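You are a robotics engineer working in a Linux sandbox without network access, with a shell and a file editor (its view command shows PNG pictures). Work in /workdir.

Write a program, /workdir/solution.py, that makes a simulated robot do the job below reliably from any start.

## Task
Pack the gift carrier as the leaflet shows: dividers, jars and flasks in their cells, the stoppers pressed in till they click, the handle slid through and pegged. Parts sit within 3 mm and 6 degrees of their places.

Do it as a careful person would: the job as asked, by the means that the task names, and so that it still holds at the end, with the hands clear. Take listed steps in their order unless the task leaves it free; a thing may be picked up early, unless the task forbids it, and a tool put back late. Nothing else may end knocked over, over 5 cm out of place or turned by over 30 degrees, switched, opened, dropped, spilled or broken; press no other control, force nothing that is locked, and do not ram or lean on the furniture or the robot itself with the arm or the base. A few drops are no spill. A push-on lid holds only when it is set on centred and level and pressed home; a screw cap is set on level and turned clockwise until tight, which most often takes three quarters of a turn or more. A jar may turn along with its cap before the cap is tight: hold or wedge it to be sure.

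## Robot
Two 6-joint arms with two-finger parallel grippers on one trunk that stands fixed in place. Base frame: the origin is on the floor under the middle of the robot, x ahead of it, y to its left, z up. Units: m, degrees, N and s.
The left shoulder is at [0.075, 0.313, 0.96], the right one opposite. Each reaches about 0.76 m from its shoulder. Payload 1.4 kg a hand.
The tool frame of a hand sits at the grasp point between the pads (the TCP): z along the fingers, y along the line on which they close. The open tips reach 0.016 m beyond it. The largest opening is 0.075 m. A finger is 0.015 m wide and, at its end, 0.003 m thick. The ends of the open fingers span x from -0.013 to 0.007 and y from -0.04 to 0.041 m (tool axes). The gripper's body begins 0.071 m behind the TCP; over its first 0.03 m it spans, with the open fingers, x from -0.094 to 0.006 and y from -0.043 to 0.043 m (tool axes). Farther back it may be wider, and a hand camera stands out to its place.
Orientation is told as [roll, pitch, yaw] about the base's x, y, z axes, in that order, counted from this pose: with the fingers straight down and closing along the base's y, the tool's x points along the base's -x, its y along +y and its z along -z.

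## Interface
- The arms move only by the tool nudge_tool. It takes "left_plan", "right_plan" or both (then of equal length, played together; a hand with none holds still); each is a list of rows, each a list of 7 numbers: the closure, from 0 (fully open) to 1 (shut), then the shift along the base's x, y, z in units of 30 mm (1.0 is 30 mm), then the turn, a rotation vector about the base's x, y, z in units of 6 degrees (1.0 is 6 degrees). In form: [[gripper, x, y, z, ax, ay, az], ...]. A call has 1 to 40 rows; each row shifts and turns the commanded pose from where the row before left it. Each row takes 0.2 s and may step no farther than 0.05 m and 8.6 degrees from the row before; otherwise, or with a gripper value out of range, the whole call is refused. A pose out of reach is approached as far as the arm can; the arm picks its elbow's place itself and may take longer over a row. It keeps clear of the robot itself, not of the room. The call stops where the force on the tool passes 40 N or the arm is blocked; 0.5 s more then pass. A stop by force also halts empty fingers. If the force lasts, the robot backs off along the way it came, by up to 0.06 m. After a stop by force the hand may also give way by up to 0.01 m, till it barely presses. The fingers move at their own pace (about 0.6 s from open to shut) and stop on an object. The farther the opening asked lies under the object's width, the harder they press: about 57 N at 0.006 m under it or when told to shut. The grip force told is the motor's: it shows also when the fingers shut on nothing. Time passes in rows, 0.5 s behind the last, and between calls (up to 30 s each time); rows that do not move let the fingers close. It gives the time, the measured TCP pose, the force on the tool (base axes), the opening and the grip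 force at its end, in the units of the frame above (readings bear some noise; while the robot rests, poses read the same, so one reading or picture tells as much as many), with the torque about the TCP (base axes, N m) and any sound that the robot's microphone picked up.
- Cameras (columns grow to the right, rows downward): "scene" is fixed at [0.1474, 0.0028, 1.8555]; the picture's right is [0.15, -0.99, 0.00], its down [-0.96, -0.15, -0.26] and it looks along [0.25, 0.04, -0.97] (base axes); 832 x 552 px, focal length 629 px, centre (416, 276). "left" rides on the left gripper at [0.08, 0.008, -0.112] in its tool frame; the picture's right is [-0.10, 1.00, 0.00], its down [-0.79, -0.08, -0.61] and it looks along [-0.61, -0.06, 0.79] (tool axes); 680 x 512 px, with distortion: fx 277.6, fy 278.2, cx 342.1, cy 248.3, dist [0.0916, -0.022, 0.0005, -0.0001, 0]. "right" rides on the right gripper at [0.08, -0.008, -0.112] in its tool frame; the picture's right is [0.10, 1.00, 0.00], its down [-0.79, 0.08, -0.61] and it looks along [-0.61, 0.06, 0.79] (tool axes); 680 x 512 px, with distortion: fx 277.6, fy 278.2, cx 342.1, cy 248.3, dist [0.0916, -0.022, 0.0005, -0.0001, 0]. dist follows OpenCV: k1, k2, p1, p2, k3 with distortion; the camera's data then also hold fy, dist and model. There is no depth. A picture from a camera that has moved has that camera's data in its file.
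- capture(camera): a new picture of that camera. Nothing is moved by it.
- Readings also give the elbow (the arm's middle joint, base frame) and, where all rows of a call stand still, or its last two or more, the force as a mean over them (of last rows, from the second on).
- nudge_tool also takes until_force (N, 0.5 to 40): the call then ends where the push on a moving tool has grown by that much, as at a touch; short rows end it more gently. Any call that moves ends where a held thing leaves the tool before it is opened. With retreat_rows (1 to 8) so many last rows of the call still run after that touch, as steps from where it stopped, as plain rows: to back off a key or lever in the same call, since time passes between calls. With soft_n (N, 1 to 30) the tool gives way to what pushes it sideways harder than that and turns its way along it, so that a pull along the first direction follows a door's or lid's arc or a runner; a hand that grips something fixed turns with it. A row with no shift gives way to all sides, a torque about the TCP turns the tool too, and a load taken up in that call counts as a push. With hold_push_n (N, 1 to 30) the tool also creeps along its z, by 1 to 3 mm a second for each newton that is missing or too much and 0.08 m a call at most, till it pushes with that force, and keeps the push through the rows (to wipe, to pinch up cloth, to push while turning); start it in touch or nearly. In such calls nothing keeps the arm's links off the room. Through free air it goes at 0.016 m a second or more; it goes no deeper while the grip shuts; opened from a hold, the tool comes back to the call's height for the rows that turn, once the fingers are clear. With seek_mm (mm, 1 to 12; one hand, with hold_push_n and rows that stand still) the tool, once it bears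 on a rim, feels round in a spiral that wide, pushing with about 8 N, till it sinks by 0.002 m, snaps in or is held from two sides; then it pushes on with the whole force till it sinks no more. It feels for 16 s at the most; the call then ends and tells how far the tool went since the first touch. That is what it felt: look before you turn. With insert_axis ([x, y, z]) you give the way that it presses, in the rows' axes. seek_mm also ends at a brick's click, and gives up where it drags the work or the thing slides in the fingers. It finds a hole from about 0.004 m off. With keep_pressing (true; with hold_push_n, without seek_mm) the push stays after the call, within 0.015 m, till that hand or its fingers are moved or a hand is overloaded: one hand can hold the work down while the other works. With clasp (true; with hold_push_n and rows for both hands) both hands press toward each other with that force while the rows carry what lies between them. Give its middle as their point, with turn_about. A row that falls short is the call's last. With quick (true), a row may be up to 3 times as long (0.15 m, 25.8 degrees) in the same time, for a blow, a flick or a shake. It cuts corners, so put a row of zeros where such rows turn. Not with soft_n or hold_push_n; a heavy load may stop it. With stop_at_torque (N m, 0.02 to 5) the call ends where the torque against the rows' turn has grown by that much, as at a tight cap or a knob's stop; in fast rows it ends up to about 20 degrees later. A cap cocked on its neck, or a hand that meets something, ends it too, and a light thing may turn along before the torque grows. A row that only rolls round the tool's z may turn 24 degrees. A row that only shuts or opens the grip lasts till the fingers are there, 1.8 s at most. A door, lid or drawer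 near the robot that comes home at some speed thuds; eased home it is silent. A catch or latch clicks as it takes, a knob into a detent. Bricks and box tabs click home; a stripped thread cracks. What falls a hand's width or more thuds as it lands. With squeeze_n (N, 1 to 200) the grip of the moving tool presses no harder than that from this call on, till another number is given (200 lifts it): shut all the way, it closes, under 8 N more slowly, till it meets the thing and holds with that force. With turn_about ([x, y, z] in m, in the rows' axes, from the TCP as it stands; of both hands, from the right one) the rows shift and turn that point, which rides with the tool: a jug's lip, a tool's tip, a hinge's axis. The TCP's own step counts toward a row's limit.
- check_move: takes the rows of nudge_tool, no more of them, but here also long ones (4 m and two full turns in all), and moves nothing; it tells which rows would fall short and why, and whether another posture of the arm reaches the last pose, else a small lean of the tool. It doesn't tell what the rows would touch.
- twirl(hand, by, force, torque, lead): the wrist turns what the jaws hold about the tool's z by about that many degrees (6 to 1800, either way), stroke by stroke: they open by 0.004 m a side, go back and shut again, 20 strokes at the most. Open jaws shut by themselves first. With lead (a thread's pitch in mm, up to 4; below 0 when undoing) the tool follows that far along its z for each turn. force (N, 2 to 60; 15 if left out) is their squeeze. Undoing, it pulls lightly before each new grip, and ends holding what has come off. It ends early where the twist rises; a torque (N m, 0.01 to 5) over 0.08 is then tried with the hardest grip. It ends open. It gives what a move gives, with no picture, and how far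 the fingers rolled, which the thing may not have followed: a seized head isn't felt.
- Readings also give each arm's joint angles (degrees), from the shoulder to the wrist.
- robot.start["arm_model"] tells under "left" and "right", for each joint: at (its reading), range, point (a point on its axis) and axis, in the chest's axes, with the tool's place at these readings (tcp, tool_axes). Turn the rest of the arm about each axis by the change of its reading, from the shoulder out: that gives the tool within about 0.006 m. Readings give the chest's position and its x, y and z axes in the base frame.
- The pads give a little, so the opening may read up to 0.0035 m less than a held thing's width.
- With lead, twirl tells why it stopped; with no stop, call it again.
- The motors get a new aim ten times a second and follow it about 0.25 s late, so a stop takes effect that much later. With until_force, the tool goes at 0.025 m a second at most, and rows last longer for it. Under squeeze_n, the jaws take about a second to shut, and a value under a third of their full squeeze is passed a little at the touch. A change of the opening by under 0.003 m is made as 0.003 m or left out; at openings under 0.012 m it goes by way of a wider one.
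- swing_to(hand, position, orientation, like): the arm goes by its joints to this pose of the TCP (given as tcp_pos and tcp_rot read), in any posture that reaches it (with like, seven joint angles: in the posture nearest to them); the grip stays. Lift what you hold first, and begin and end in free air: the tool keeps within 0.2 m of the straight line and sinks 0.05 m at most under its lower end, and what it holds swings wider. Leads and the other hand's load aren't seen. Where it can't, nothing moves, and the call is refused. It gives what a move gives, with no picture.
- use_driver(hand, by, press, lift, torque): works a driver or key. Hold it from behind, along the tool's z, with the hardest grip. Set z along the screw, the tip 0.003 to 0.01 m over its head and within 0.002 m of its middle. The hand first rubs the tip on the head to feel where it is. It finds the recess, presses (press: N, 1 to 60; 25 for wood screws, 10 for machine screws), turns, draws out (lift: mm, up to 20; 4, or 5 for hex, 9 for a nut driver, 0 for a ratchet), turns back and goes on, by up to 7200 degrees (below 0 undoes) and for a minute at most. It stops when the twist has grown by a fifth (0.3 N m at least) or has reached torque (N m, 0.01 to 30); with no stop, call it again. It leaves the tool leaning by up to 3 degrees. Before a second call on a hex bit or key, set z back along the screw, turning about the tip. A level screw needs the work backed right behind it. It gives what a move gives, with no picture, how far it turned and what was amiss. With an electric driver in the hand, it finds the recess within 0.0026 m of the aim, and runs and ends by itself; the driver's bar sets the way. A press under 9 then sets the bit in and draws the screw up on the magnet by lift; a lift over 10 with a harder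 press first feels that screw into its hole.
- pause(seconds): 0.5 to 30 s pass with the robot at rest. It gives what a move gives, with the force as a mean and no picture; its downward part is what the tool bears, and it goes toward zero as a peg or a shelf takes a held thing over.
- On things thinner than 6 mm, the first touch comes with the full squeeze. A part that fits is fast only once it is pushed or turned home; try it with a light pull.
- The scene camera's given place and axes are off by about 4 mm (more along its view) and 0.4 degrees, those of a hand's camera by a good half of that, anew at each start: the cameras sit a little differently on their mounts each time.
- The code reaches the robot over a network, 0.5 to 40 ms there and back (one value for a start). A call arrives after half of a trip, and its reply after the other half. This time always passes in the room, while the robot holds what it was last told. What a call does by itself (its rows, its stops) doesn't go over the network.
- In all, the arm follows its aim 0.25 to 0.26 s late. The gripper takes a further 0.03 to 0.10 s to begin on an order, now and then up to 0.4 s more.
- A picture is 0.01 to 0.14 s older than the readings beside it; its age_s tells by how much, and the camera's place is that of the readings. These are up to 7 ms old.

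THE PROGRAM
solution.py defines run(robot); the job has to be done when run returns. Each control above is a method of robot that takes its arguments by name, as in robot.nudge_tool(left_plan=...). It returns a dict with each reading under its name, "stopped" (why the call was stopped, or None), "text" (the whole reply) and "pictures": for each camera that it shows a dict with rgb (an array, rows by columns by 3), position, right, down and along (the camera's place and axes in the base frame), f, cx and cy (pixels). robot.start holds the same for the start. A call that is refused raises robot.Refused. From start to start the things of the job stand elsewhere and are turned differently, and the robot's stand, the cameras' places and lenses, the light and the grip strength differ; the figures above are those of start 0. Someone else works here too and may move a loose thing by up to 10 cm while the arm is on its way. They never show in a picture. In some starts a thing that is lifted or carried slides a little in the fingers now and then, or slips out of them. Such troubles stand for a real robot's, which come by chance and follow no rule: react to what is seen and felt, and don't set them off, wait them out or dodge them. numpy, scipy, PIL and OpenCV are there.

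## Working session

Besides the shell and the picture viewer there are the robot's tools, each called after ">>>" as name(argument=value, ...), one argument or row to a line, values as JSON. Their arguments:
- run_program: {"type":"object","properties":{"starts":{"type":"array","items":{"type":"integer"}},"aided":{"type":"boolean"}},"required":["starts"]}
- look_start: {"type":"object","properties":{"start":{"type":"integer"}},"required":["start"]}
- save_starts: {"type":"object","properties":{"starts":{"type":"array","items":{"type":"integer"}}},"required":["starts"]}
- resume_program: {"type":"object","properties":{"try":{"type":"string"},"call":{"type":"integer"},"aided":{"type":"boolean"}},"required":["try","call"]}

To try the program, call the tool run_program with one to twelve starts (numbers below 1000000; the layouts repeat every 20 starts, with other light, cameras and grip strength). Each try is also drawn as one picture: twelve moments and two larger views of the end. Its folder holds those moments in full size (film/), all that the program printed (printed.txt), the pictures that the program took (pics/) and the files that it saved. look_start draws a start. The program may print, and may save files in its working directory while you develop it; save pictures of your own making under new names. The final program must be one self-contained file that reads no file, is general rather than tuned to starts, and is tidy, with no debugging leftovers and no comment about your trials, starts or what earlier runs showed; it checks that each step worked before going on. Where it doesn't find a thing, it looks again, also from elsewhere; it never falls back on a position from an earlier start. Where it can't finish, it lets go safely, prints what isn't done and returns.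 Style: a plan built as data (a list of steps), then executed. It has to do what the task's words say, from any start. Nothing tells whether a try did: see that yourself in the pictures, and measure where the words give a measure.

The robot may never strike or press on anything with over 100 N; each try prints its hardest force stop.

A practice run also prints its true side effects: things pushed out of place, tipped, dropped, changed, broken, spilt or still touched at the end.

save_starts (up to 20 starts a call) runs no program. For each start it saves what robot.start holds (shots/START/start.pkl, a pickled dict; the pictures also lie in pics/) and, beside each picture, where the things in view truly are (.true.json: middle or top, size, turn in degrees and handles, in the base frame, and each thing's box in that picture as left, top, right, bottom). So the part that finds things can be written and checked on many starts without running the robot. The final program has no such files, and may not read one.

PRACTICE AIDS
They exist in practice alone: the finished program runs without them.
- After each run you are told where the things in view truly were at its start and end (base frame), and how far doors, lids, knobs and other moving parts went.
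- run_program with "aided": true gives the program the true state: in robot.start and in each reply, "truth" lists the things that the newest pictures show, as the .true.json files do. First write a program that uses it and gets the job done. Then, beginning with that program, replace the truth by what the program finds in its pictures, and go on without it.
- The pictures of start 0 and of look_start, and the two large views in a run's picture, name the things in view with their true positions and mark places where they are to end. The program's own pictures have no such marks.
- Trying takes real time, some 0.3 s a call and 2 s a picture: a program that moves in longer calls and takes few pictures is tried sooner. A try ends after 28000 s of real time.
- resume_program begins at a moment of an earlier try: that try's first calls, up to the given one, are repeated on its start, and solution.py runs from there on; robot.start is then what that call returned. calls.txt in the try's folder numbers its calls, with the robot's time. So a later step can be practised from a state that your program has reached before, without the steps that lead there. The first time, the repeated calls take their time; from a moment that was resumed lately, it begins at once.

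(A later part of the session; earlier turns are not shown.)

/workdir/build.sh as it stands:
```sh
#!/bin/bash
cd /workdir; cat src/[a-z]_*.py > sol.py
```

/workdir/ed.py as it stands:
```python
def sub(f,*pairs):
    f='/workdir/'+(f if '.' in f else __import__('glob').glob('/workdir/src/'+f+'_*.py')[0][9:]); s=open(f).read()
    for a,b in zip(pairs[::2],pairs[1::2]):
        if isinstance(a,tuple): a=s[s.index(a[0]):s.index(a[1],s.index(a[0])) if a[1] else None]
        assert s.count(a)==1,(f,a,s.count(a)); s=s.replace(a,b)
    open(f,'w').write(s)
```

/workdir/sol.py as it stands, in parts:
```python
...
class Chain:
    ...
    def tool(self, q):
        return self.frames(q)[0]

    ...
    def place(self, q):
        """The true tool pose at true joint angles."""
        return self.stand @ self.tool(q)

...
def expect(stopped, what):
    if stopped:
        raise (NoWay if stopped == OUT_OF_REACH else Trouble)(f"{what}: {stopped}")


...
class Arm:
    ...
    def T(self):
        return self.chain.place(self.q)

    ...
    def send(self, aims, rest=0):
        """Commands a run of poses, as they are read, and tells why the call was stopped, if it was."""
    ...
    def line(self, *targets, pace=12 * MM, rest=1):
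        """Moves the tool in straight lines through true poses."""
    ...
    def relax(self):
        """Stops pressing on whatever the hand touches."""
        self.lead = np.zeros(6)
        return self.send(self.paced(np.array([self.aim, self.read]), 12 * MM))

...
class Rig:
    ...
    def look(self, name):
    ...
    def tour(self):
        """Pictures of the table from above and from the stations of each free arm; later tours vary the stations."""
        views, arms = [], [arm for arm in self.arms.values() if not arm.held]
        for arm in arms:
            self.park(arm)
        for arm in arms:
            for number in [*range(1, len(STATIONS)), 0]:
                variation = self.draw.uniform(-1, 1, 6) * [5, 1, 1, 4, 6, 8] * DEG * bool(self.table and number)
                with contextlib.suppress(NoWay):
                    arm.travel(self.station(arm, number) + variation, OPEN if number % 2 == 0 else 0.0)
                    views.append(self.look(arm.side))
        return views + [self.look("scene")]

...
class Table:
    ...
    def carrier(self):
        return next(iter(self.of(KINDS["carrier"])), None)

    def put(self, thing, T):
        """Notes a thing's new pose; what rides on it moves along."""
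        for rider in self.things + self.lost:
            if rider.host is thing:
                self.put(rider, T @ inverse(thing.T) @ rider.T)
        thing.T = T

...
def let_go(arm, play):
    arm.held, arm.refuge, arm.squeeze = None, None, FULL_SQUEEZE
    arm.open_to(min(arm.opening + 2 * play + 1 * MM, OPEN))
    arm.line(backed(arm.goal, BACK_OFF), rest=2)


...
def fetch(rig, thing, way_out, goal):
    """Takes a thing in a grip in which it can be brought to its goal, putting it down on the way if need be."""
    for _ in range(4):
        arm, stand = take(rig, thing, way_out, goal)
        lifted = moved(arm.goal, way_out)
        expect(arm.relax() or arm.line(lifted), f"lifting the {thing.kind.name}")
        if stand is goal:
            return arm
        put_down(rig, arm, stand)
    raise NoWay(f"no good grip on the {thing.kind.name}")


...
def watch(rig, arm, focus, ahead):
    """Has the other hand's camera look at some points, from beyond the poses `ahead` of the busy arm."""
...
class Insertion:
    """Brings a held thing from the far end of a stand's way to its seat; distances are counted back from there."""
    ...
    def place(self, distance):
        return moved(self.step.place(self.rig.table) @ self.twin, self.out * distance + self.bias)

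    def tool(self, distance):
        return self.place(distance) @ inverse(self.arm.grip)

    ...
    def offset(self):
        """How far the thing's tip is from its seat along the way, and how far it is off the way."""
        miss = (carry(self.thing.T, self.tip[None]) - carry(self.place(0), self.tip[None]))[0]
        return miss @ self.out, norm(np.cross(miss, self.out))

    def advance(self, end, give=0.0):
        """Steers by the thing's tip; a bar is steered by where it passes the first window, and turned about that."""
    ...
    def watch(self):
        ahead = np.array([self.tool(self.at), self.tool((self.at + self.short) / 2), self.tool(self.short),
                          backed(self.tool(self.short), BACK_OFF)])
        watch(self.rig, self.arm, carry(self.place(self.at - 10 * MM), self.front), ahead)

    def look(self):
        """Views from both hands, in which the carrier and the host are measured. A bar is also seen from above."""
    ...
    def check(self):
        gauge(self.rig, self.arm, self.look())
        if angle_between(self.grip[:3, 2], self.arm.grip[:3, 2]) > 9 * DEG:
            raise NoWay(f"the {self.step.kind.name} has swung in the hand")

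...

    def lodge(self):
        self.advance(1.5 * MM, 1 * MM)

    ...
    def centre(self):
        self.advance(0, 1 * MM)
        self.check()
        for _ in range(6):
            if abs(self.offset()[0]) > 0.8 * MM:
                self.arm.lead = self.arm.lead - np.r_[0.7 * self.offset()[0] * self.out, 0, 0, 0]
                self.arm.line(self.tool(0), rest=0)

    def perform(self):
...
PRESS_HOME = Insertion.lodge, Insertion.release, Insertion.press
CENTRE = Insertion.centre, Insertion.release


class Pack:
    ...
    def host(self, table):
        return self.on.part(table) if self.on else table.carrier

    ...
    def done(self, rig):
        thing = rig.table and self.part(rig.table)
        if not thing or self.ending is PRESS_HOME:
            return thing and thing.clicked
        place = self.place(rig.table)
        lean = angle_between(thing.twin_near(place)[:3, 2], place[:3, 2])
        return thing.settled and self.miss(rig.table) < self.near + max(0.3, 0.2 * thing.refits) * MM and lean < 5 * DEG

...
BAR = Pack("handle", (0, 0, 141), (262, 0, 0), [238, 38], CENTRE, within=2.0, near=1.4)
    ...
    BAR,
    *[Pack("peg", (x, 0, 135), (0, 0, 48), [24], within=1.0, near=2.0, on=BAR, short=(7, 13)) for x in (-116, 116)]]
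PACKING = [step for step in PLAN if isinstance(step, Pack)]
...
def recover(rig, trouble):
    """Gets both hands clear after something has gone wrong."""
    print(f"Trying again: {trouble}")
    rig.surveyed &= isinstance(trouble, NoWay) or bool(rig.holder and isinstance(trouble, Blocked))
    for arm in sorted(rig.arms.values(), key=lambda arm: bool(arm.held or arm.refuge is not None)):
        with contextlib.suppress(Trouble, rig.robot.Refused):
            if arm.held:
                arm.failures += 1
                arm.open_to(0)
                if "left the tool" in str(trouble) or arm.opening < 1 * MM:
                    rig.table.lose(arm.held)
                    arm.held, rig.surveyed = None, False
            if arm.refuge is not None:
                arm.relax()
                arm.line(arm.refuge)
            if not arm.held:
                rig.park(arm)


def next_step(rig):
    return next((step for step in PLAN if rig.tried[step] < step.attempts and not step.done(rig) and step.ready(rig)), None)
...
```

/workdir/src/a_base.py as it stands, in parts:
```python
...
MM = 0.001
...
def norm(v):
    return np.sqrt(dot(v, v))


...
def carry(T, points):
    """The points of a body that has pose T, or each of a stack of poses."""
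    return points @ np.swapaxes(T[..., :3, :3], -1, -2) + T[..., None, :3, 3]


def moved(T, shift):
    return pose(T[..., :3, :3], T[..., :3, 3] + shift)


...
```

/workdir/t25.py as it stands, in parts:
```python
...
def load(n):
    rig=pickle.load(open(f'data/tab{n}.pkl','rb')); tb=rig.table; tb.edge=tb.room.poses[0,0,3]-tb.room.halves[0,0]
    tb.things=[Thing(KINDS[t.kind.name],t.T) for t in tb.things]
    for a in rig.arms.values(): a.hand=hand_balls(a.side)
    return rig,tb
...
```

```bash
cd /workdir && cat > t84.py <<'E'
import glob,re,sys,pickle,numpy as np,collections
np.set_printoptions(precision=1,suppress=True,linewidth=200)
for f in sorted(glob.glob('runs/04[45]*/log.pkl')):
    L=pickle.load(open(f,'rb'))
    for i in range(1,len(L)):
        if L[i-1]['held']=='handle' and not L[i]['held']:
            y0=L[i-1]['read'][1,3]; print(f[9:16],L[i]['side'][0],'read',np.array([(l['read'][1,3]-y0)*1000 for l in L[i-7:i+1]]),'aim',np.array([(l['aim'][1,3]-y0)*1000 for l in L[i-7:i+1]]),'Fy',np.array([l['F'][1] for l in L[i-1:i+1]]))
E
python t84.py; grep -A22 "STEP 11.5" runs/045_start95/dev.txt | cut -c1-200 | head -40
```

```text
start83 l read [-54.8 -53.6 -52.7 -52.4 -52.2 -52.3   0.  327.8] aim [-54.3 -53.1 -52.1 -52.1 -52.4 -52.2   1.7 327.6] Fy [-1.4 -2.6]
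start83 l read [-42.6 -30.7 -20.  -12.4  -6.8  -3.8   0.  290.5] aim [-40.6 -27.6 -17.   -9.8  -5.9  -2.7   0.9 291. ] Fy [-0.7 -2.8]
start83 r read [-34.8 -30.7 -19.6 -11.9  -8.1  -3.5   0.    1.9] aim [-32.2 -28.2 -16.1  -8.6  -4.5  -0.2   3.7   3.7] Fy [-2.3 -0.6]
start84 l read [-27.3 -25.6 -24.3 -23.9 -24.  -23.7   0.  344.9] aim [-27.2 -25.5 -24.1 -24.1 -23.9 -24.1   0.2 343.2] Fy [-1.1 -0.1]
start84 l read [-41.6 -28.9 -17.9 -12.7  -8.4  -4.2   0.  307. ] aim [-40.1 -27.1 -17.  -10.4  -5.8  -1.4   2.9 307.8] Fy [-1.5 -0.9]
start84 r read [-34.8 -31.1 -20.  -12.3  -7.5  -4.1   0.   -0.3] aim [-33.1 -29.2 -17.   -9.5  -5.2  -1.4   2.7   2.7] Fy [-2.4 -0.4]
start86 l read [ -0.4   1.2   1.7   2.    1.6   2.6   0.  264.6] aim [ -0.4   1.1   2.5   2.5   2.    2.1  -1.4 262.7] Fy [-0.2 -2.3]
start86 l read [-43.5 -29.4 -20.2 -12.8  -8.1  -3.6   0.  243. ] aim [-41.6 -27.8 -17.4  -9.5  -4.8  -0.4   3.8 242.4] Fy [-1.7 -0.6]
start86 r read [-35.  -31.9 -18.3 -12.3  -7.5  -5.4   0.    3.8] aim [-31.8 -28.  -15.5  -8.7  -4.5  -0.5   4.4   4.4] Fy [-2.3 -2.1]
start87 l read [-53.9 -54.1 -53.3 -53.  -52.4 -52.4   0.  295.4] aim [-55.  -54.1 -52.7 -52.7 -53.  -52.7  -0.7 294.6] Fy [-2.4  5.6]
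start87 l read [-42.7 -28.9 -19.2 -12.   -7.3  -3.8   0.  222.5] aim [-41.7 -28.5 -18.7 -11.6  -7.7  -4.1  -0.2 227.4] Fy [-0.6 -4.3]
start87 r read [-35.7 -33.2 -19.5 -12.4  -8.8  -3.9   0.    1.5] aim [-34.9 -30.8 -17.8 -10.6  -6.5  -2.1   1.8   1.8] Fy [-1.3 -0.6]
start88 l read [-28.3 -27.  -26.7 -26.7 -26.9 -26.6   0.  320.6] aim [-27.8 -26.6 -25.7 -25.7 -26.7 -26.3   0.  320.7] Fy [-2.6  1.3]
start88 l read [-42.8 -29.  -19.1 -12.3  -6.4  -3.6   0.  259.1] aim [-41.2 -27.5 -17.1  -9.5  -4.9  -1.2   3.2 261.4] Fy [-0.9 -1. ]
start88 r read [-35.3 -32.  -19.9 -12.1  -7.9  -5.6   0.   -0.1] aim [-34.3 -30.6 -18.3 -11.   -7.1  -3.3   1.4   1.4] Fy [-2.5 -0.8]
start89 l read [-17.4 -17.3 -16.2 -16.4 -15.8 -15.    0.  258.5] aim [-18.3 -18.  -17.4 -17.4 -16.4 -16.3  -0.7 256.7] Fy [-0.9  3.2]
start89 l read [-41.6 -30.  -19.6 -13.   -8.6  -5.4   0.  298.9] aim [-40.  -27.2 -16.9  -9.9  -5.7  -1.8   2.4 300.1] Fy [-3.4 -1.6]
start89 r read [-30.6 -18.9 -11.4  -7.3  -4.   -0.8   0.    1.8] aim [-29.4 -17.4 -10.4  -6.6  -2.9   1.    2.1   2.1] Fy [-2.8 -1.4]
start89 r read [  2.2   0.9  -0.2  -0.1  -0.1  -0.6   0.  -70.3] aim [  1.9   0.5  -0.7  -0.7  -0.1  -0.7  -0.1 -69.8] Fy [3.4 0.3]
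start89 l read [ -2.8  -2.8  -3.3  -2.7 -73.   -1.4   0.    0.1] aim [ -3.4  -2.8  -3.4  -2.8 -72.5  -1.    0.7   0.7] Fy [-3.7 -3.6]
start90 l read [-21.2 -20.6 -18.9 -18.  -17.9 -17.8   0.  301. ] aim [-22.  -20.6 -19.2 -19.2 -18.  -18.7   1.3 298.8] Fy [-1.1  5.1]
start90 l read [-43.  -28.9 -18.6 -13.5  -8.6  -5.1   0.  246. ] aim [-40.  -26.6 -16.7 -10.   -5.2  -0.9   3.6 248.2] Fy [-1.8 -3.1]
start90 r read [-36.7 -31.6 -21.1 -13.1  -9.6  -4.8   0.   -0.9] aim [-33.6 -29.3 -17.4  -9.8  -5.6  -1.2   2.8   2.8] Fy [-2.5 -0.8]
start91 l read [-46.3 -45.3 -45.  -44.7 -44.6 -44.    0.  279. ] aim [-46.2 -45.3 -44.9 -44.9 -44.7 -44.6  -0.2 276.3] Fy [-4.1  5.8]
start91 l read [-40.4 -28.1 -18.  -10.2  -6.4  -1.9   0.  246. ] aim [-38.1 -25.  -14.4  -6.9  -2.8   1.5   5.5 246. ] Fy [-1.2 -0.5]
start91 r read [-36.3 -32.6 -20.3 -12.5  -9.4  -4.    0.   -0.1] aim [-32.3 -28.  -15.3  -7.9  -3.8   0.8   4.7   4.7] Fy [-2.2 -0.8]
start92 l read [-12.5 -11.   -9.5  -9.9  -9.3  -8.5   0.  339.1] aim [-12.5 -11.5 -11.2 -11.2  -9.9  -9.9  -1.4 339.6] Fy [-0.7 -2.6]
start92 l read [-41.1 -28.4 -19.  -11.7  -8.4  -5.    0.  240.5] aim [-38.7 -26.  -16.2  -9.2  -5.5  -1.4   2.8 244.7] Fy [-1.1  2.8]
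start92 r read [-30.8 -18.5 -11.9  -8.1  -4.4   0.6   0.    1.2] aim [-27.7 -15.7  -9.   -5.   -1.    3.1   1.9   1.9] Fy [-0.3 -0.5]
start92 r read [  2.7   1.5   0.9   1.2   0.2  -0.8   0.  -32.9] aim [  2.2   1.2   0.5   0.5   1.2   0.4   0.1 -31.4] Fy [3.8 2. ]
start92 l read [  1.    1.3   0.3  -0.7   0.1 -32.8   0.   -0.8] aim [  0.6   0.6   1.3   0.5   0.2 -31.3   0.4   0.4] Fy [4.1 2.5]
start93 l read [-18.5 -15.2 -12.1 -12.2 -11.8 -12.2   0.  385. ] aim [-17.7 -14.7 -12.4 -12.4 -12.2 -12.4   2.4 383.7] Fy [-1.9  1.2]
start93 l read [-41.3 -28.9 -18.4 -12.6  -7.1  -1.9   0.  234.8] aim [-38.7 -25.5 -15.1  -7.8  -2.9   1.2   4.8 235.3] Fy [-3.6  3. ]
start93 r read [-35.3 -31.2 -19.5 -13.8  -7.6  -4.5   0.    1. ] aim [-32.5 -28.8 -16.9  -9.9  -5.2  -1.6   2.5   2.5] Fy [ 1.4 -2.1]
start94 l read [105.8 103.6 103.2 102.9 103.1 104.2   0.  326.6] aim [103.6 102.3 102.2 102.2 102.9 103.3   3.3 327.4] Fy [-1.7 -0.4]
start94 l read [-40.4 -26.6 -17.1 -10.5  -7.4  -3.7   0.  261.5] aim [-36.6 -23.8 -14.4  -7.7  -3.8   0.5   5.  261.8] Fy [-1.3 -0.6]
start94 r read [-35.5 -31.1 -19.3 -13.7  -8.   -4.3   0.    1.1] aim [-32.1 -28.  -16.   -8.9  -4.2  -0.3   3.8   3.8] Fy [-1.  -1.1]
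start94 l read [ -4.9  -1.6   2.    1.7   2.1   1.7   0.  153.3] aim [ -3.2  -0.1   2.1   2.1   1.7   0.9  -1.6 150.6] Fy [-3.8 -0.2]
start94 r read [  3.3   3.7   3.3   1.6 154.9   1.1   0.    0.3] aim [  3.7   3.3   2.5   0.  152.2  -0.3  -1.7  -1.7] Fy [2.8 0.5]
start95 l read [-17.6 -15.7 -14.9 -15.2 -15.4 -14.5   0.  345.3] aim [-17.8 -16.5 -15.9 -15.9 -15.2 -14.9   1.3 341.9] Fy [-2.3  0.5]
start95 l read [-42.2 -29.1 -17.6 -11.9  -8.   -4.3   0.  241.3] aim [-40.8 -27.4 -17.1 -10.4  -6.2  -1.8   2.7 241.8] Fy [-0.1 -1.5]
start95 r read [-36.2 -31.4 -20.1 -12.2  -7.6  -4.5   0.    1.9] aim [-32.9 -28.7 -16.7  -9.3  -5.4  -1.8   2.3   2.3] Fy [-2.4 -1.9]
start96 l read [-21.3 -18.9 -17.3 -17.4 -17.4 -17.7   0.  318.7] aim [-21.2 -19.2 -18.  -18.  -17.4 -17.4  -0.5 318.3] Fy [ 0.  -0.9]
start96 l read [-40.9 -29.3 -18.2 -13.2  -8.7  -4.2   0.  270.1] aim [-38.8 -25.9 -15.4  -8.5  -3.7   0.9   5.1 271.3] Fy [-2.8 -2. ]
start96 r read [-34.3 -31.2 -18.3 -11.2  -6.4  -3.8   0.    2.7] aim [-30.  -25.9 -13.6  -6.9  -3.2   0.1   4.    4. ] Fy [-2.9 -0.1]
start97 l read [-15.6 -12.9 -10.4  -9.4  -8.8  -9.5   0.  344.6] aim [-14.6 -11.5  -8.6  -8.6  -9.4 -10.2   2.3 345.1] Fy [-1.5  0. ]
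start97 l read [-41.4 -29.2 -18.2 -10.3  -7.   -3.5   0.  239.2] aim [-37.6 -24.6 -14.1  -7.1  -3.5   0.4   4.6 241.5] Fy [-3.7  2. ]
start97 r read [-13.2  -9.7  -3.5   0.2   0.6   0.2   0.    0.4] aim [-8.4 -4.   0.7  4.3  3.2  2.4  1.8  1.8] Fy [1.8 0.4]
start98 l read [-17.7 -16.3 -15.7 -15.6 -14.7 -15.3   0.  309. ] aim [-17.8 -16.5 -15.6 -15.6 -15.6 -15.6  -1.4 307.8] Fy [-0.8 -2.3]
start98 l read [-40.4 -27.7 -17.4 -10.5  -7.7  -3.1   0.  269.4] aim [-37.9 -24.9 -15.   -8.2  -4.4   0.    4.1 267.7] Fy [-2.1 -1.7]
start98 r read [-8.3 -5.7 -2.5  0.7  0.6  0.6  0.  -0.2] aim [-6.6 -3.   1.3  3.6  2.5  1.5  0.6  0.6] Fy [2.7 0.5]
start98 r read [  3.4   3.6   2.3   1.    0.    0.    0.  -53.8] aim [  3.9   3.2   1.8   1.8   1.    1.8   1.1 -50.9] Fy [ 4.4 -0.1]
start98 l read [  2.8   1.5   0.5   0.5   0.5 -53.3   0.   -1.4] aim [  2.3   2.3   1.5   2.3   1.6 -50.4   0.1   0.1] Fy [0.7 1.4]
 671 STEP 11.5 checking the vessels
 677    fit carrier lr 0.70 n545 d 0.6 -1.2 -0.1 -0.0 0.0 -0.4 
 677    fit ajvar jar lr 0.70 n147 d -0.2 -0.6 0.6 -0.2 0.3 0.0 err -0.3 -0.7 -0.1 tilt 1/0
 677    fit plum butter jar lr 0.79 n220 d 0.1 4.0 -0.2 -0.1 0.3 -0.0 err 0.0 -0.6 -0.6 tilt 0/0
 677    fit flask lr 0.71 n375 d 0.6 -0.1 -0.3 -0.1 -0.4 0.0 err 0.2 -0.1 -0.3 tilt 0/0
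 677    fit flask lr 0.69 n503 d 0.5 -0.1 -0.4 0.1 -0.3 0.0 err -0.1 -0.6 -0.5 tilt 0/0
 677    fit flask lr 0.67 n515 d 0.3 -0.4 -0.5 -0.2 -0.1 0.0 err -0.3 -0.9 -0.7 tilt 0/0
 677    fit apricot jar lr 0.78 n141 d 0.4 0.2 0.1 0.1 0.0 0.0 err 0.1 -1.0 -0.3 tilt 1/0
 677 done 11.5 t 950 real 881 
 677    review 3 mine 1.7 -0.5 -0.6 | true 0.5 0.4 -0.0 tilt 0
 677    review 4 mine 1.4 0.4 -0.5 | true 0.5 0.5 -0.0 tilt 0
 677    review 5 mine -1.1 0.4 -0.4 | true -1.5 -0.3 -0.0 tilt 0
 677    review 9 mine -0.2 -0.2 0.3 | true -0.7 -0.4 0.5 tilt 0
 677    review 10 mine -3.3 0.6 -0.2 | true -3.7 0.6 0.5 tilt 0
 677    review 11 mine 0.1 -0.0 0.2 | true -0.6 0.4 0.5 tilt 0
 677 STEP 10 the plum butter jar at
 677  pick plum butter jar right at 340.3 28.7 813.3 up 1.00 grip -1.0 0.0 92.9 lean -28 tilt 28 cost 0.5 play 7.5
 681    fit plum butter jar rr 0.66 n255 d -0.8 -0.5 0.9 0.0 -0.0 0.0 err -0.7 -1.1 0.3 tilt 0/0
 688    creep r 1.7/2 0.6/2 0.8/-0 0.6/1 0.2/0 1.1/-1 1.2/0 lead 2.5 -0.1 -1.3 F -2.6 -2.0 0.3
 689    opening 46.0 53.1
 695    fit carrier rl 0.61 n611 d 0.7 -0.4 -0.0 0.0 -0.0 0.1 
 695    fit plum butter jar rl 0.63 n179 d -1.0 0.0 -2.7 0.5 -0.0 -0.0 err 0.6 0.7 -0.4 tilt 1/1
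 700    creep r 4.6/-0 4.9/2 1.5/1 0.6/1 0.5g0 lead 4.6 2.8 0.7 F 0.2 1.4 4.4
--
 705 STEP 11.5 checking the vessels
 711    fit carrier lr 0.68 n474 d -2.2 -1.4 -0.0 -0.0 -0.0 0.0 
 711    fit ajvar jar lr 0.70 n279 d 0.2 0.5 -0.7 -0.2 0.2 0.0 err -0.4 0.7 -0.8 tilt 1/0
 711    fit plum butter jar lr 0.64 n274 d 0.0 -0.2 -0.4 -0.2 0.1 -0.0 err -0.0 0.4 -1.2 tilt 0/0
 711    fit flask lr 0.69 n504 d -0.0 0.5 -0.1 0.2 0.2 -0.0 err -0.1 1.5 -0.5 tilt 0/0
 711    fit flask lr 0.67 n320 d 0.4 1.0 -0.2 0.6 -0.1 -0.0 err 0.3 1.5 -0.7 tilt 0/0
 711    fit flask lr 0.00 n0 d 0.0 0.0 0.0 0.0 0.0 0.0 err -0.1 0.2 -0.7 tilt 0/0
 711 TROUBLE Lost the flask is not where it was best_fit<locate
Trying again: the flask is not where it was
 711 NOT done 11.5 t 1000 real 912 
 711    review 3 mine 1.7 -0.5 -0.6 | true 1.5 0.3 -0.0 tilt 0
 711    review 4 mine 0.4 0.8 -0.6 | true 1.5 0.5 -0.0 tilt 0
 711    review 5 mine -1.6 0.4 -0.5 | true -0.5 -0.4 -0.0 tilt 0
 711    review 9 mine -0.7 0.0 -0.4 | true 0.3 -0.4 0.5 tilt 0
 711    review 10 mine -0.4 0.5 -0.7 | true 0.3 0.5 0.5 tilt 0
 711    review 11 mine 0.1 -0.0 0.2 | true 0.4 0.4 0.5 tilt 0
```

```bash
cd /workdir && cat src/a_base.py | sed -n 1,50p; python - <<'E'
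from ed import sub
sub('m','''        lifted = moved(arm.goal, way_out)
        expect(arm.relax() or arm.line(lifted), f"lifting the {thing.kind.name}")
''','''        arm.refuge = moved(arm.goal, way_out)
        expect(arm.relax() or arm.line(arm.refuge), f"lifting the {thing.kind.name}")
''','''        watch(self.rig, self.arm, carry(self.place(self.at - 10 * MM), self.front), ahead)
''','''        with contextlib.suppress(NoWay):
            watch(self.rig, self.arm, carry(self.place(self.at - 10 * MM), self.front), ahead)
''','''    def lodge(self):
''','''    def draw_along(self):
        """Lowers a peg, which takes the handle along to its middle, for that slides at the lightest touch."""
        table, axis = self.rig.table, self.rig.table.carrier.T[:3, 0]
        handle = self.step.host(table)
        table.put(handle, moved(handle.T, -axis * (axis @ (handle.middle - table.carrier.middle))))
        self.advance(self.short - 0.7 * MM, 0.2 * MM)

    def lodge(self):
''','''        self.advance(0, 1 * MM)
        self.check()
        for _ in range(6):
            if abs(self.offset()[0]) > 0.8 * MM:
                self.arm.lead = self.arm.lead - np.r_[0.7 * self.offset()[0] * self.out, 0, 0, 0]
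                self.arm.line(self.tool(0), rest=0)
''','''        self.advance(0.5 * MM, 1 * MM)
        self.arm.send([], rest=3)
        self.check()
        for _ in range(6):
            if abs(self.offset()[0]) > 0.7 * MM:
                self.arm.lead = self.arm.lead - np.r_[0.7 * self.offset()[0] * self.out, 0, 0, 0]
                self.arm.line(self.tool(0), rest=2)
''')
sub('n','''CENTRE = Insertion.centre, Insertion.release
''','''CENTRE = Insertion.centre, Insertion.release
PIN = Insertion.draw_along, Insertion.lower, Insertion.release
''','(0, 0, 48), [24], within','(0, 0, 48), [24], PIN, within',
'''        if not thing or self.ending is PRESS_HOME:
''','''        if not thing or self.ending is PRESS_HOME or not self.host(rig.table):
''','''                arm.line(arm.refuge)
            if not arm.held:
''','''                arm.line(arm.refuge)
            if arm.held and arm.held.kind is BAR.kind and norm((arm.held.T - BAR.place(rig.table))[:2, 3]) < 12 * MM:
                let_go(arm, 7 * MM)
                rig.surveyed = False
            if not arm.held:
''')
E
./build.sh
```

```text
"""Packs the gift carrier as its leaflet shows.

The arms read their poses some degrees off, so the program first calibrates them from their own
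cameras. It then finds every part by matching its outline in several pictures, and works through
PLAN. Lengths are in metres and angles in radians; poses are 4x4 matrices in the base frame.
"""
import collections
import contextlib
import copy
import itertools

import cv2
import numpy as np
from scipy import sparse
from scipy.sparse.csgraph import connected_components, dijkstra
from scipy.spatial.transform import Rotation

MM = 0.001
DEG = np.pi / 180
EX, EY, EZ = np.eye(3)
DOWN = np.diag([-1.0, 1.0, -1.0])
SIDES = {"left": 1, "right": -1}
TABLE = 0.760
BOARD = 0.770


class Trouble(Exception):
    """An action did not work out; the step that it belongs to may be tried again."""


class Lost(Trouble):
    """A thing is not where it was thought to be."""


class NoWay(Trouble):
    """No free way or grip has been found for a hand."""


class Blocked(Trouble):
    """Something holds a hand back."""


# ---------------------------------------------------------------- geometry

def dot(a, b):
    return np.einsum("...i,...i", a, b)


def norm(v):
    return np.sqrt(dot(v, v))
```

```bash
cd /workdir && python - <<'E'
from ed import sub
sub('m','''    def look(self):
''','''    def look(self, shift=0.7):
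''','views, 1.5 if self.thing.clicked else 0.7, 0.3, 0.2)','views, shift, 0.3, 0.2)','''        views = self.look()
        if not thing.clicked:''','''        views = self.look(1.5)
        if not thing.clicked:''')
sub('n','''        with contextlib.suppress(Trouble, rig.robot.Refused):
''','''        with contextlib.suppress(*SETBACKS, rig.robot.Refused):
''','''    except (Trouble, rig.robot.Refused) as trouble:
        recover(rig, trouble)


def withdraw''','''    except (*SETBACKS, rig.robot.Refused) as trouble:
        recover(rig, trouble)


def withdraw''','''            except (Trouble, rig.robot.Refused) as trouble:
''','''            except (*SETBACKS, rig.robot.Refused) as trouble:
''','''def recover(rig, trouble):
''','''SETBACKS = Trouble, ValueError, LookupError  # The last two are raised by sums on pictures that show too little.


def recover(rig, trouble):
''')
E
./build.sh; grep -n "done 12\|done 13\|done 14\|done 11.5" runs/045_start9[378]/dev.txt | cut -c1-80; echo '{"troubles":5,"fresh":1}' > cfg.json
```

```text
runs/045_start93/dev.txt:190: 613 done 11.5 t 868 real 863 
runs/045_start93/dev.txt:216: 647 done 11.5 t 922 real 898 
runs/045_start93/dev.txt:244: 722 done 12 t 996 real 967 mine -0.6 0.4 -0.9 | tr
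runs/045_start93/dev.txt:257: 757 done 13 t 1055 real 1008 mine -0.2 0.8 -1.2 | 
runs/045_start93/dev.txt:270: 792 done 14 t 1104 real 1044 mine -2.3 -0.4 -1.4 |
runs/045_start93/dev.txt:278: 811 NOT done 12 t 1128 real 1064 
runs/045_start93/dev.txt:282: 814 NOT done 12 t 1133 real 1072 
runs/045_start93/dev.txt:286: 817 NOT done 12 t 1138 real 1080 
runs/045_start93/dev.txt:290: 820 NOT done 12 t 1144 real 1089 
runs/045_start93/dev.txt:294: 823 NOT done 12 t 1149 real 1097 
runs/045_start93/dev.txt:298: 826 NOT done 12 t 1154 real 1107 
runs/045_start97/dev.txt:260: 826 done 11.5 t 1122 real 1002 
runs/045_start97/dev.txt:288: 901 done 12 t 1198 real 1086 mine -0.7 -0.0 -0.9 |
runs/045_start97/dev.txt:301: 933 done 13 t 1244 real 1120 mine -1.8 -0.1 -1.4 |
runs/045_start97/dev.txt:314: 967 done 14 t 1292 real 1158 mine -2.0 0.5 -1.3 | 
runs/045_start98/dev.txt:213: 665 done 11.5 t 917 real 904 
runs/045_start98/dev.txt:241: 741 NOT done 12 t 992 real 974 mine -1.9 -0.2 -0.8
runs/045_start98/dev.txt:254: 771 done 12 t 1027 real 1003 mine 0.1 -0.2 -0.2 | 
runs/045_start98/dev.txt:271: 812 done 13 t 1086 real 1046 mine 0.3 1.4 -1.4 | t
runs/045_start98/dev.txt:284: 845 done 14 t 1133 real 1080 mine 0.8 -0.7 -1.6 | 
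```

>>> resume_program(
  try="045_start93",
  call=792,
  aided=true,
)

```text
start 93: the program ran to its end; ended at 1135 s after 33 calls; force stops 0; side effects: none; picture: runs/046_start93/film.png
truly, at the start (base frame, m): gift carrier middle [0.431, 0.123, 0.846], turned -85.0 degrees; long card divider middle [0.549, -0.153, 0.798], turned -85.0 degrees; carrier handle middle [0.399, -0.165, 0.787], turned -85.0 degrees; small ajvar jar middle [0.395, 0.312, 0.818], turned 99.0 degrees; brandy flask middle [0.517, 0.538, 0.827], turned -143.0 degrees; small plum butter jar middle [0.418, 0.508, 0.818], turned -90.0 degrees; brandy flask middle [0.518, 0.42, 0.827], turned -90.0 degrees; small apricot jar middle [0.418, 0.42, 0.818], turned -90.0 degrees; brandy flask middle [0.518, 0.332, 0.827], turned -90.0 degrees; short card divider middle [0.499, -0.157, 0.798], turned -85.0 degrees; handle peg middle [0.337, -0.135, 0.792], turned -85.0 degrees; short card divider middle [0.451, -0.161, 0.798], turned -85.0 degrees; handle peg middle [0.449, -0.281, 0.777], turned -86.0 degrees; flask stopper middle [0.274, 0.542, 0.771], turned -163.0 degrees; flask stopper middle [0.341, 0.552, 0.783], turned -156.0 degrees; flask stopper middle [0.308, 0.384, 0.784], turned 50.0 degrees
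truly, at the end (base frame, m): gift carrier middle [0.373, 0.111, 0.846], turned -90.0 degrees; long card divider middle [0.373, 0.111, 0.794], turned -90.0 degrees; carrier handle middle [0.374, 0.112, 0.909], turned -90.0 degrees; small ajvar jar middle [0.341, 0.176, 0.814], turned -15.0 degrees; brandy flask middle [0.405, 0.111, 0.823], turned 164.0 degrees; small plum butter jar middle [0.342, 0.111, 0.814], turned -144.0 degrees; brandy flask middle [0.407, 0.175, 0.823], turned -156.0 degrees; small apricot jar middle [0.341, 0.046, 0.814], turned -167.0 degrees; brandy flask middle [0.407, 0.046, 0.823], turned -51.0 degrees; short card divider middle [0.374, 0.079, 0.794], turned -180.0 degrees; handle peg middle [0.374, 0.228, 0.914], turned -41.0 degrees; short card divider middle [0.373, 0.143, 0.794], turned 0.0 degrees; flask stopper middle [0.407, 0.175, 0.883], turned -34.0 degrees; flask stopper middle [0.405, 0.111, 0.883], turned 125.0 degrees; flask stopper middle [0.407, 0.046, 0.883], turned 67.0 degrees; preserves board middle [0.433, 0.42, 0.771], turned -90.0 degrees
12@792 refit mine -1.7 0.2 -0.6 | true -2.0 1.0 -1.0 tilt 0
true 0.5 0.7 1.2 1.3 0.5 1.9 1.3 0.5 2.0 0.9 1.6 0.6 1.4 1.7 2.0
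undone [] calls 825 real 35
```

>>> resume_program(
  try="045_start97",
  call=901,
  aided=true,
)

```text
start 97: the program ran to its end; ended at 1302 s after 76 calls; force stops 0; side effects: none; picture: runs/047_start97/film.png
truly, at the start (base frame, m): gift carrier middle [0.469, 0.138, 0.846], turned -95.0 degrees; long card divider middle [0.599, -0.143, 0.798], turned -87.0 degrees; carrier handle middle [0.45, -0.151, 0.787], turned -87.0 degrees; small ajvar jar middle [0.468, 0.332, 0.818], turned -90.0 degrees; brandy flask middle [0.598, 0.55, 0.827], turned 123.0 degrees; small plum butter jar middle [0.444, 0.625, 0.788], turned 4.0 degrees; brandy flask middle [0.564, 0.398, 0.827], turned 90.0 degrees; small apricot jar middle [0.468, 0.42, 0.818], turned -90.0 degrees; brandy flask middle [0.567, 0.314, 0.827], turned 12.0 degrees; short card divider middle [0.549, -0.146, 0.798], turned -87.0 degrees; handle peg middle [0.401, -0.279, 0.777], turned 21.0 degrees; short card divider middle [0.502, -0.148, 0.798], turned -87.0 degrees; handle peg middle [0.509, -0.251, 0.777], turned 148.0 degrees; flask stopper middle [0.34, 0.501, 0.773], turned -37.0 degrees; flask stopper middle [0.523, 0.482, 0.783], turned -167.0 degrees; flask stopper middle [0.338, 0.353, 0.774], turned 8.0 degrees
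truly, at the end (base frame, m): gift carrier middle [0.405, 0.124, 0.846], turned -91.0 degrees; long card divider middle [0.406, 0.125, 0.794], turned -91.0 degrees; carrier handle middle [0.405, 0.125, 0.909], turned -90.0 degrees; small ajvar jar middle [0.373, 0.189, 0.814], turned 156.0 degrees; brandy flask middle [0.439, 0.19, 0.823], turned 142.0 degrees; small plum butter jar middle [0.373, 0.124, 0.814], turned -68.0 degrees; brandy flask middle [0.437, 0.058, 0.823], turned -24.0 degrees; small apricot jar middle [0.373, 0.061, 0.814], turned -155.0 degrees; brandy flask middle [0.438, 0.124, 0.823], turned -6.0 degrees; short card divider middle [0.405, 0.092, 0.794], turned 179.0 degrees; handle peg middle [0.406, 0.241, 0.914], turned 166.0 degrees; short card divider middle [0.406, 0.157, 0.794], turned -1.0 degrees; handle peg middle [0.404, 0.009, 0.914], turned 132.0 degrees; flask stopper middle [0.438, 0.124, 0.883], turned -80.0 degrees; flask stopper middle [0.439, 0.19, 0.883], turned 140.0 degrees; flask stopper middle [0.437, 0.058, 0.883], turned -92.0 degrees
true 1.5 1.0 0.8 0.6 0.6 1.7 0.7 0.6 1.6 0.5 0.7 2.2 1.0 1.0 1.0
undone [] calls 977 real 85
```

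```bash
cd /workdir; cat cfg.json; echo '{"troubles":8}' > cfg.json; ./build.sh; wc -l sol.py; cat solution.py; ls runs | tail -5
```

```text
{"troubles":5,"fresh":1}
2431 sol.py
import sys; sys.path.insert(0,'/workdir')
from harness import run
045_start96
045_start97
045_start98
046_start93
047_start97
```

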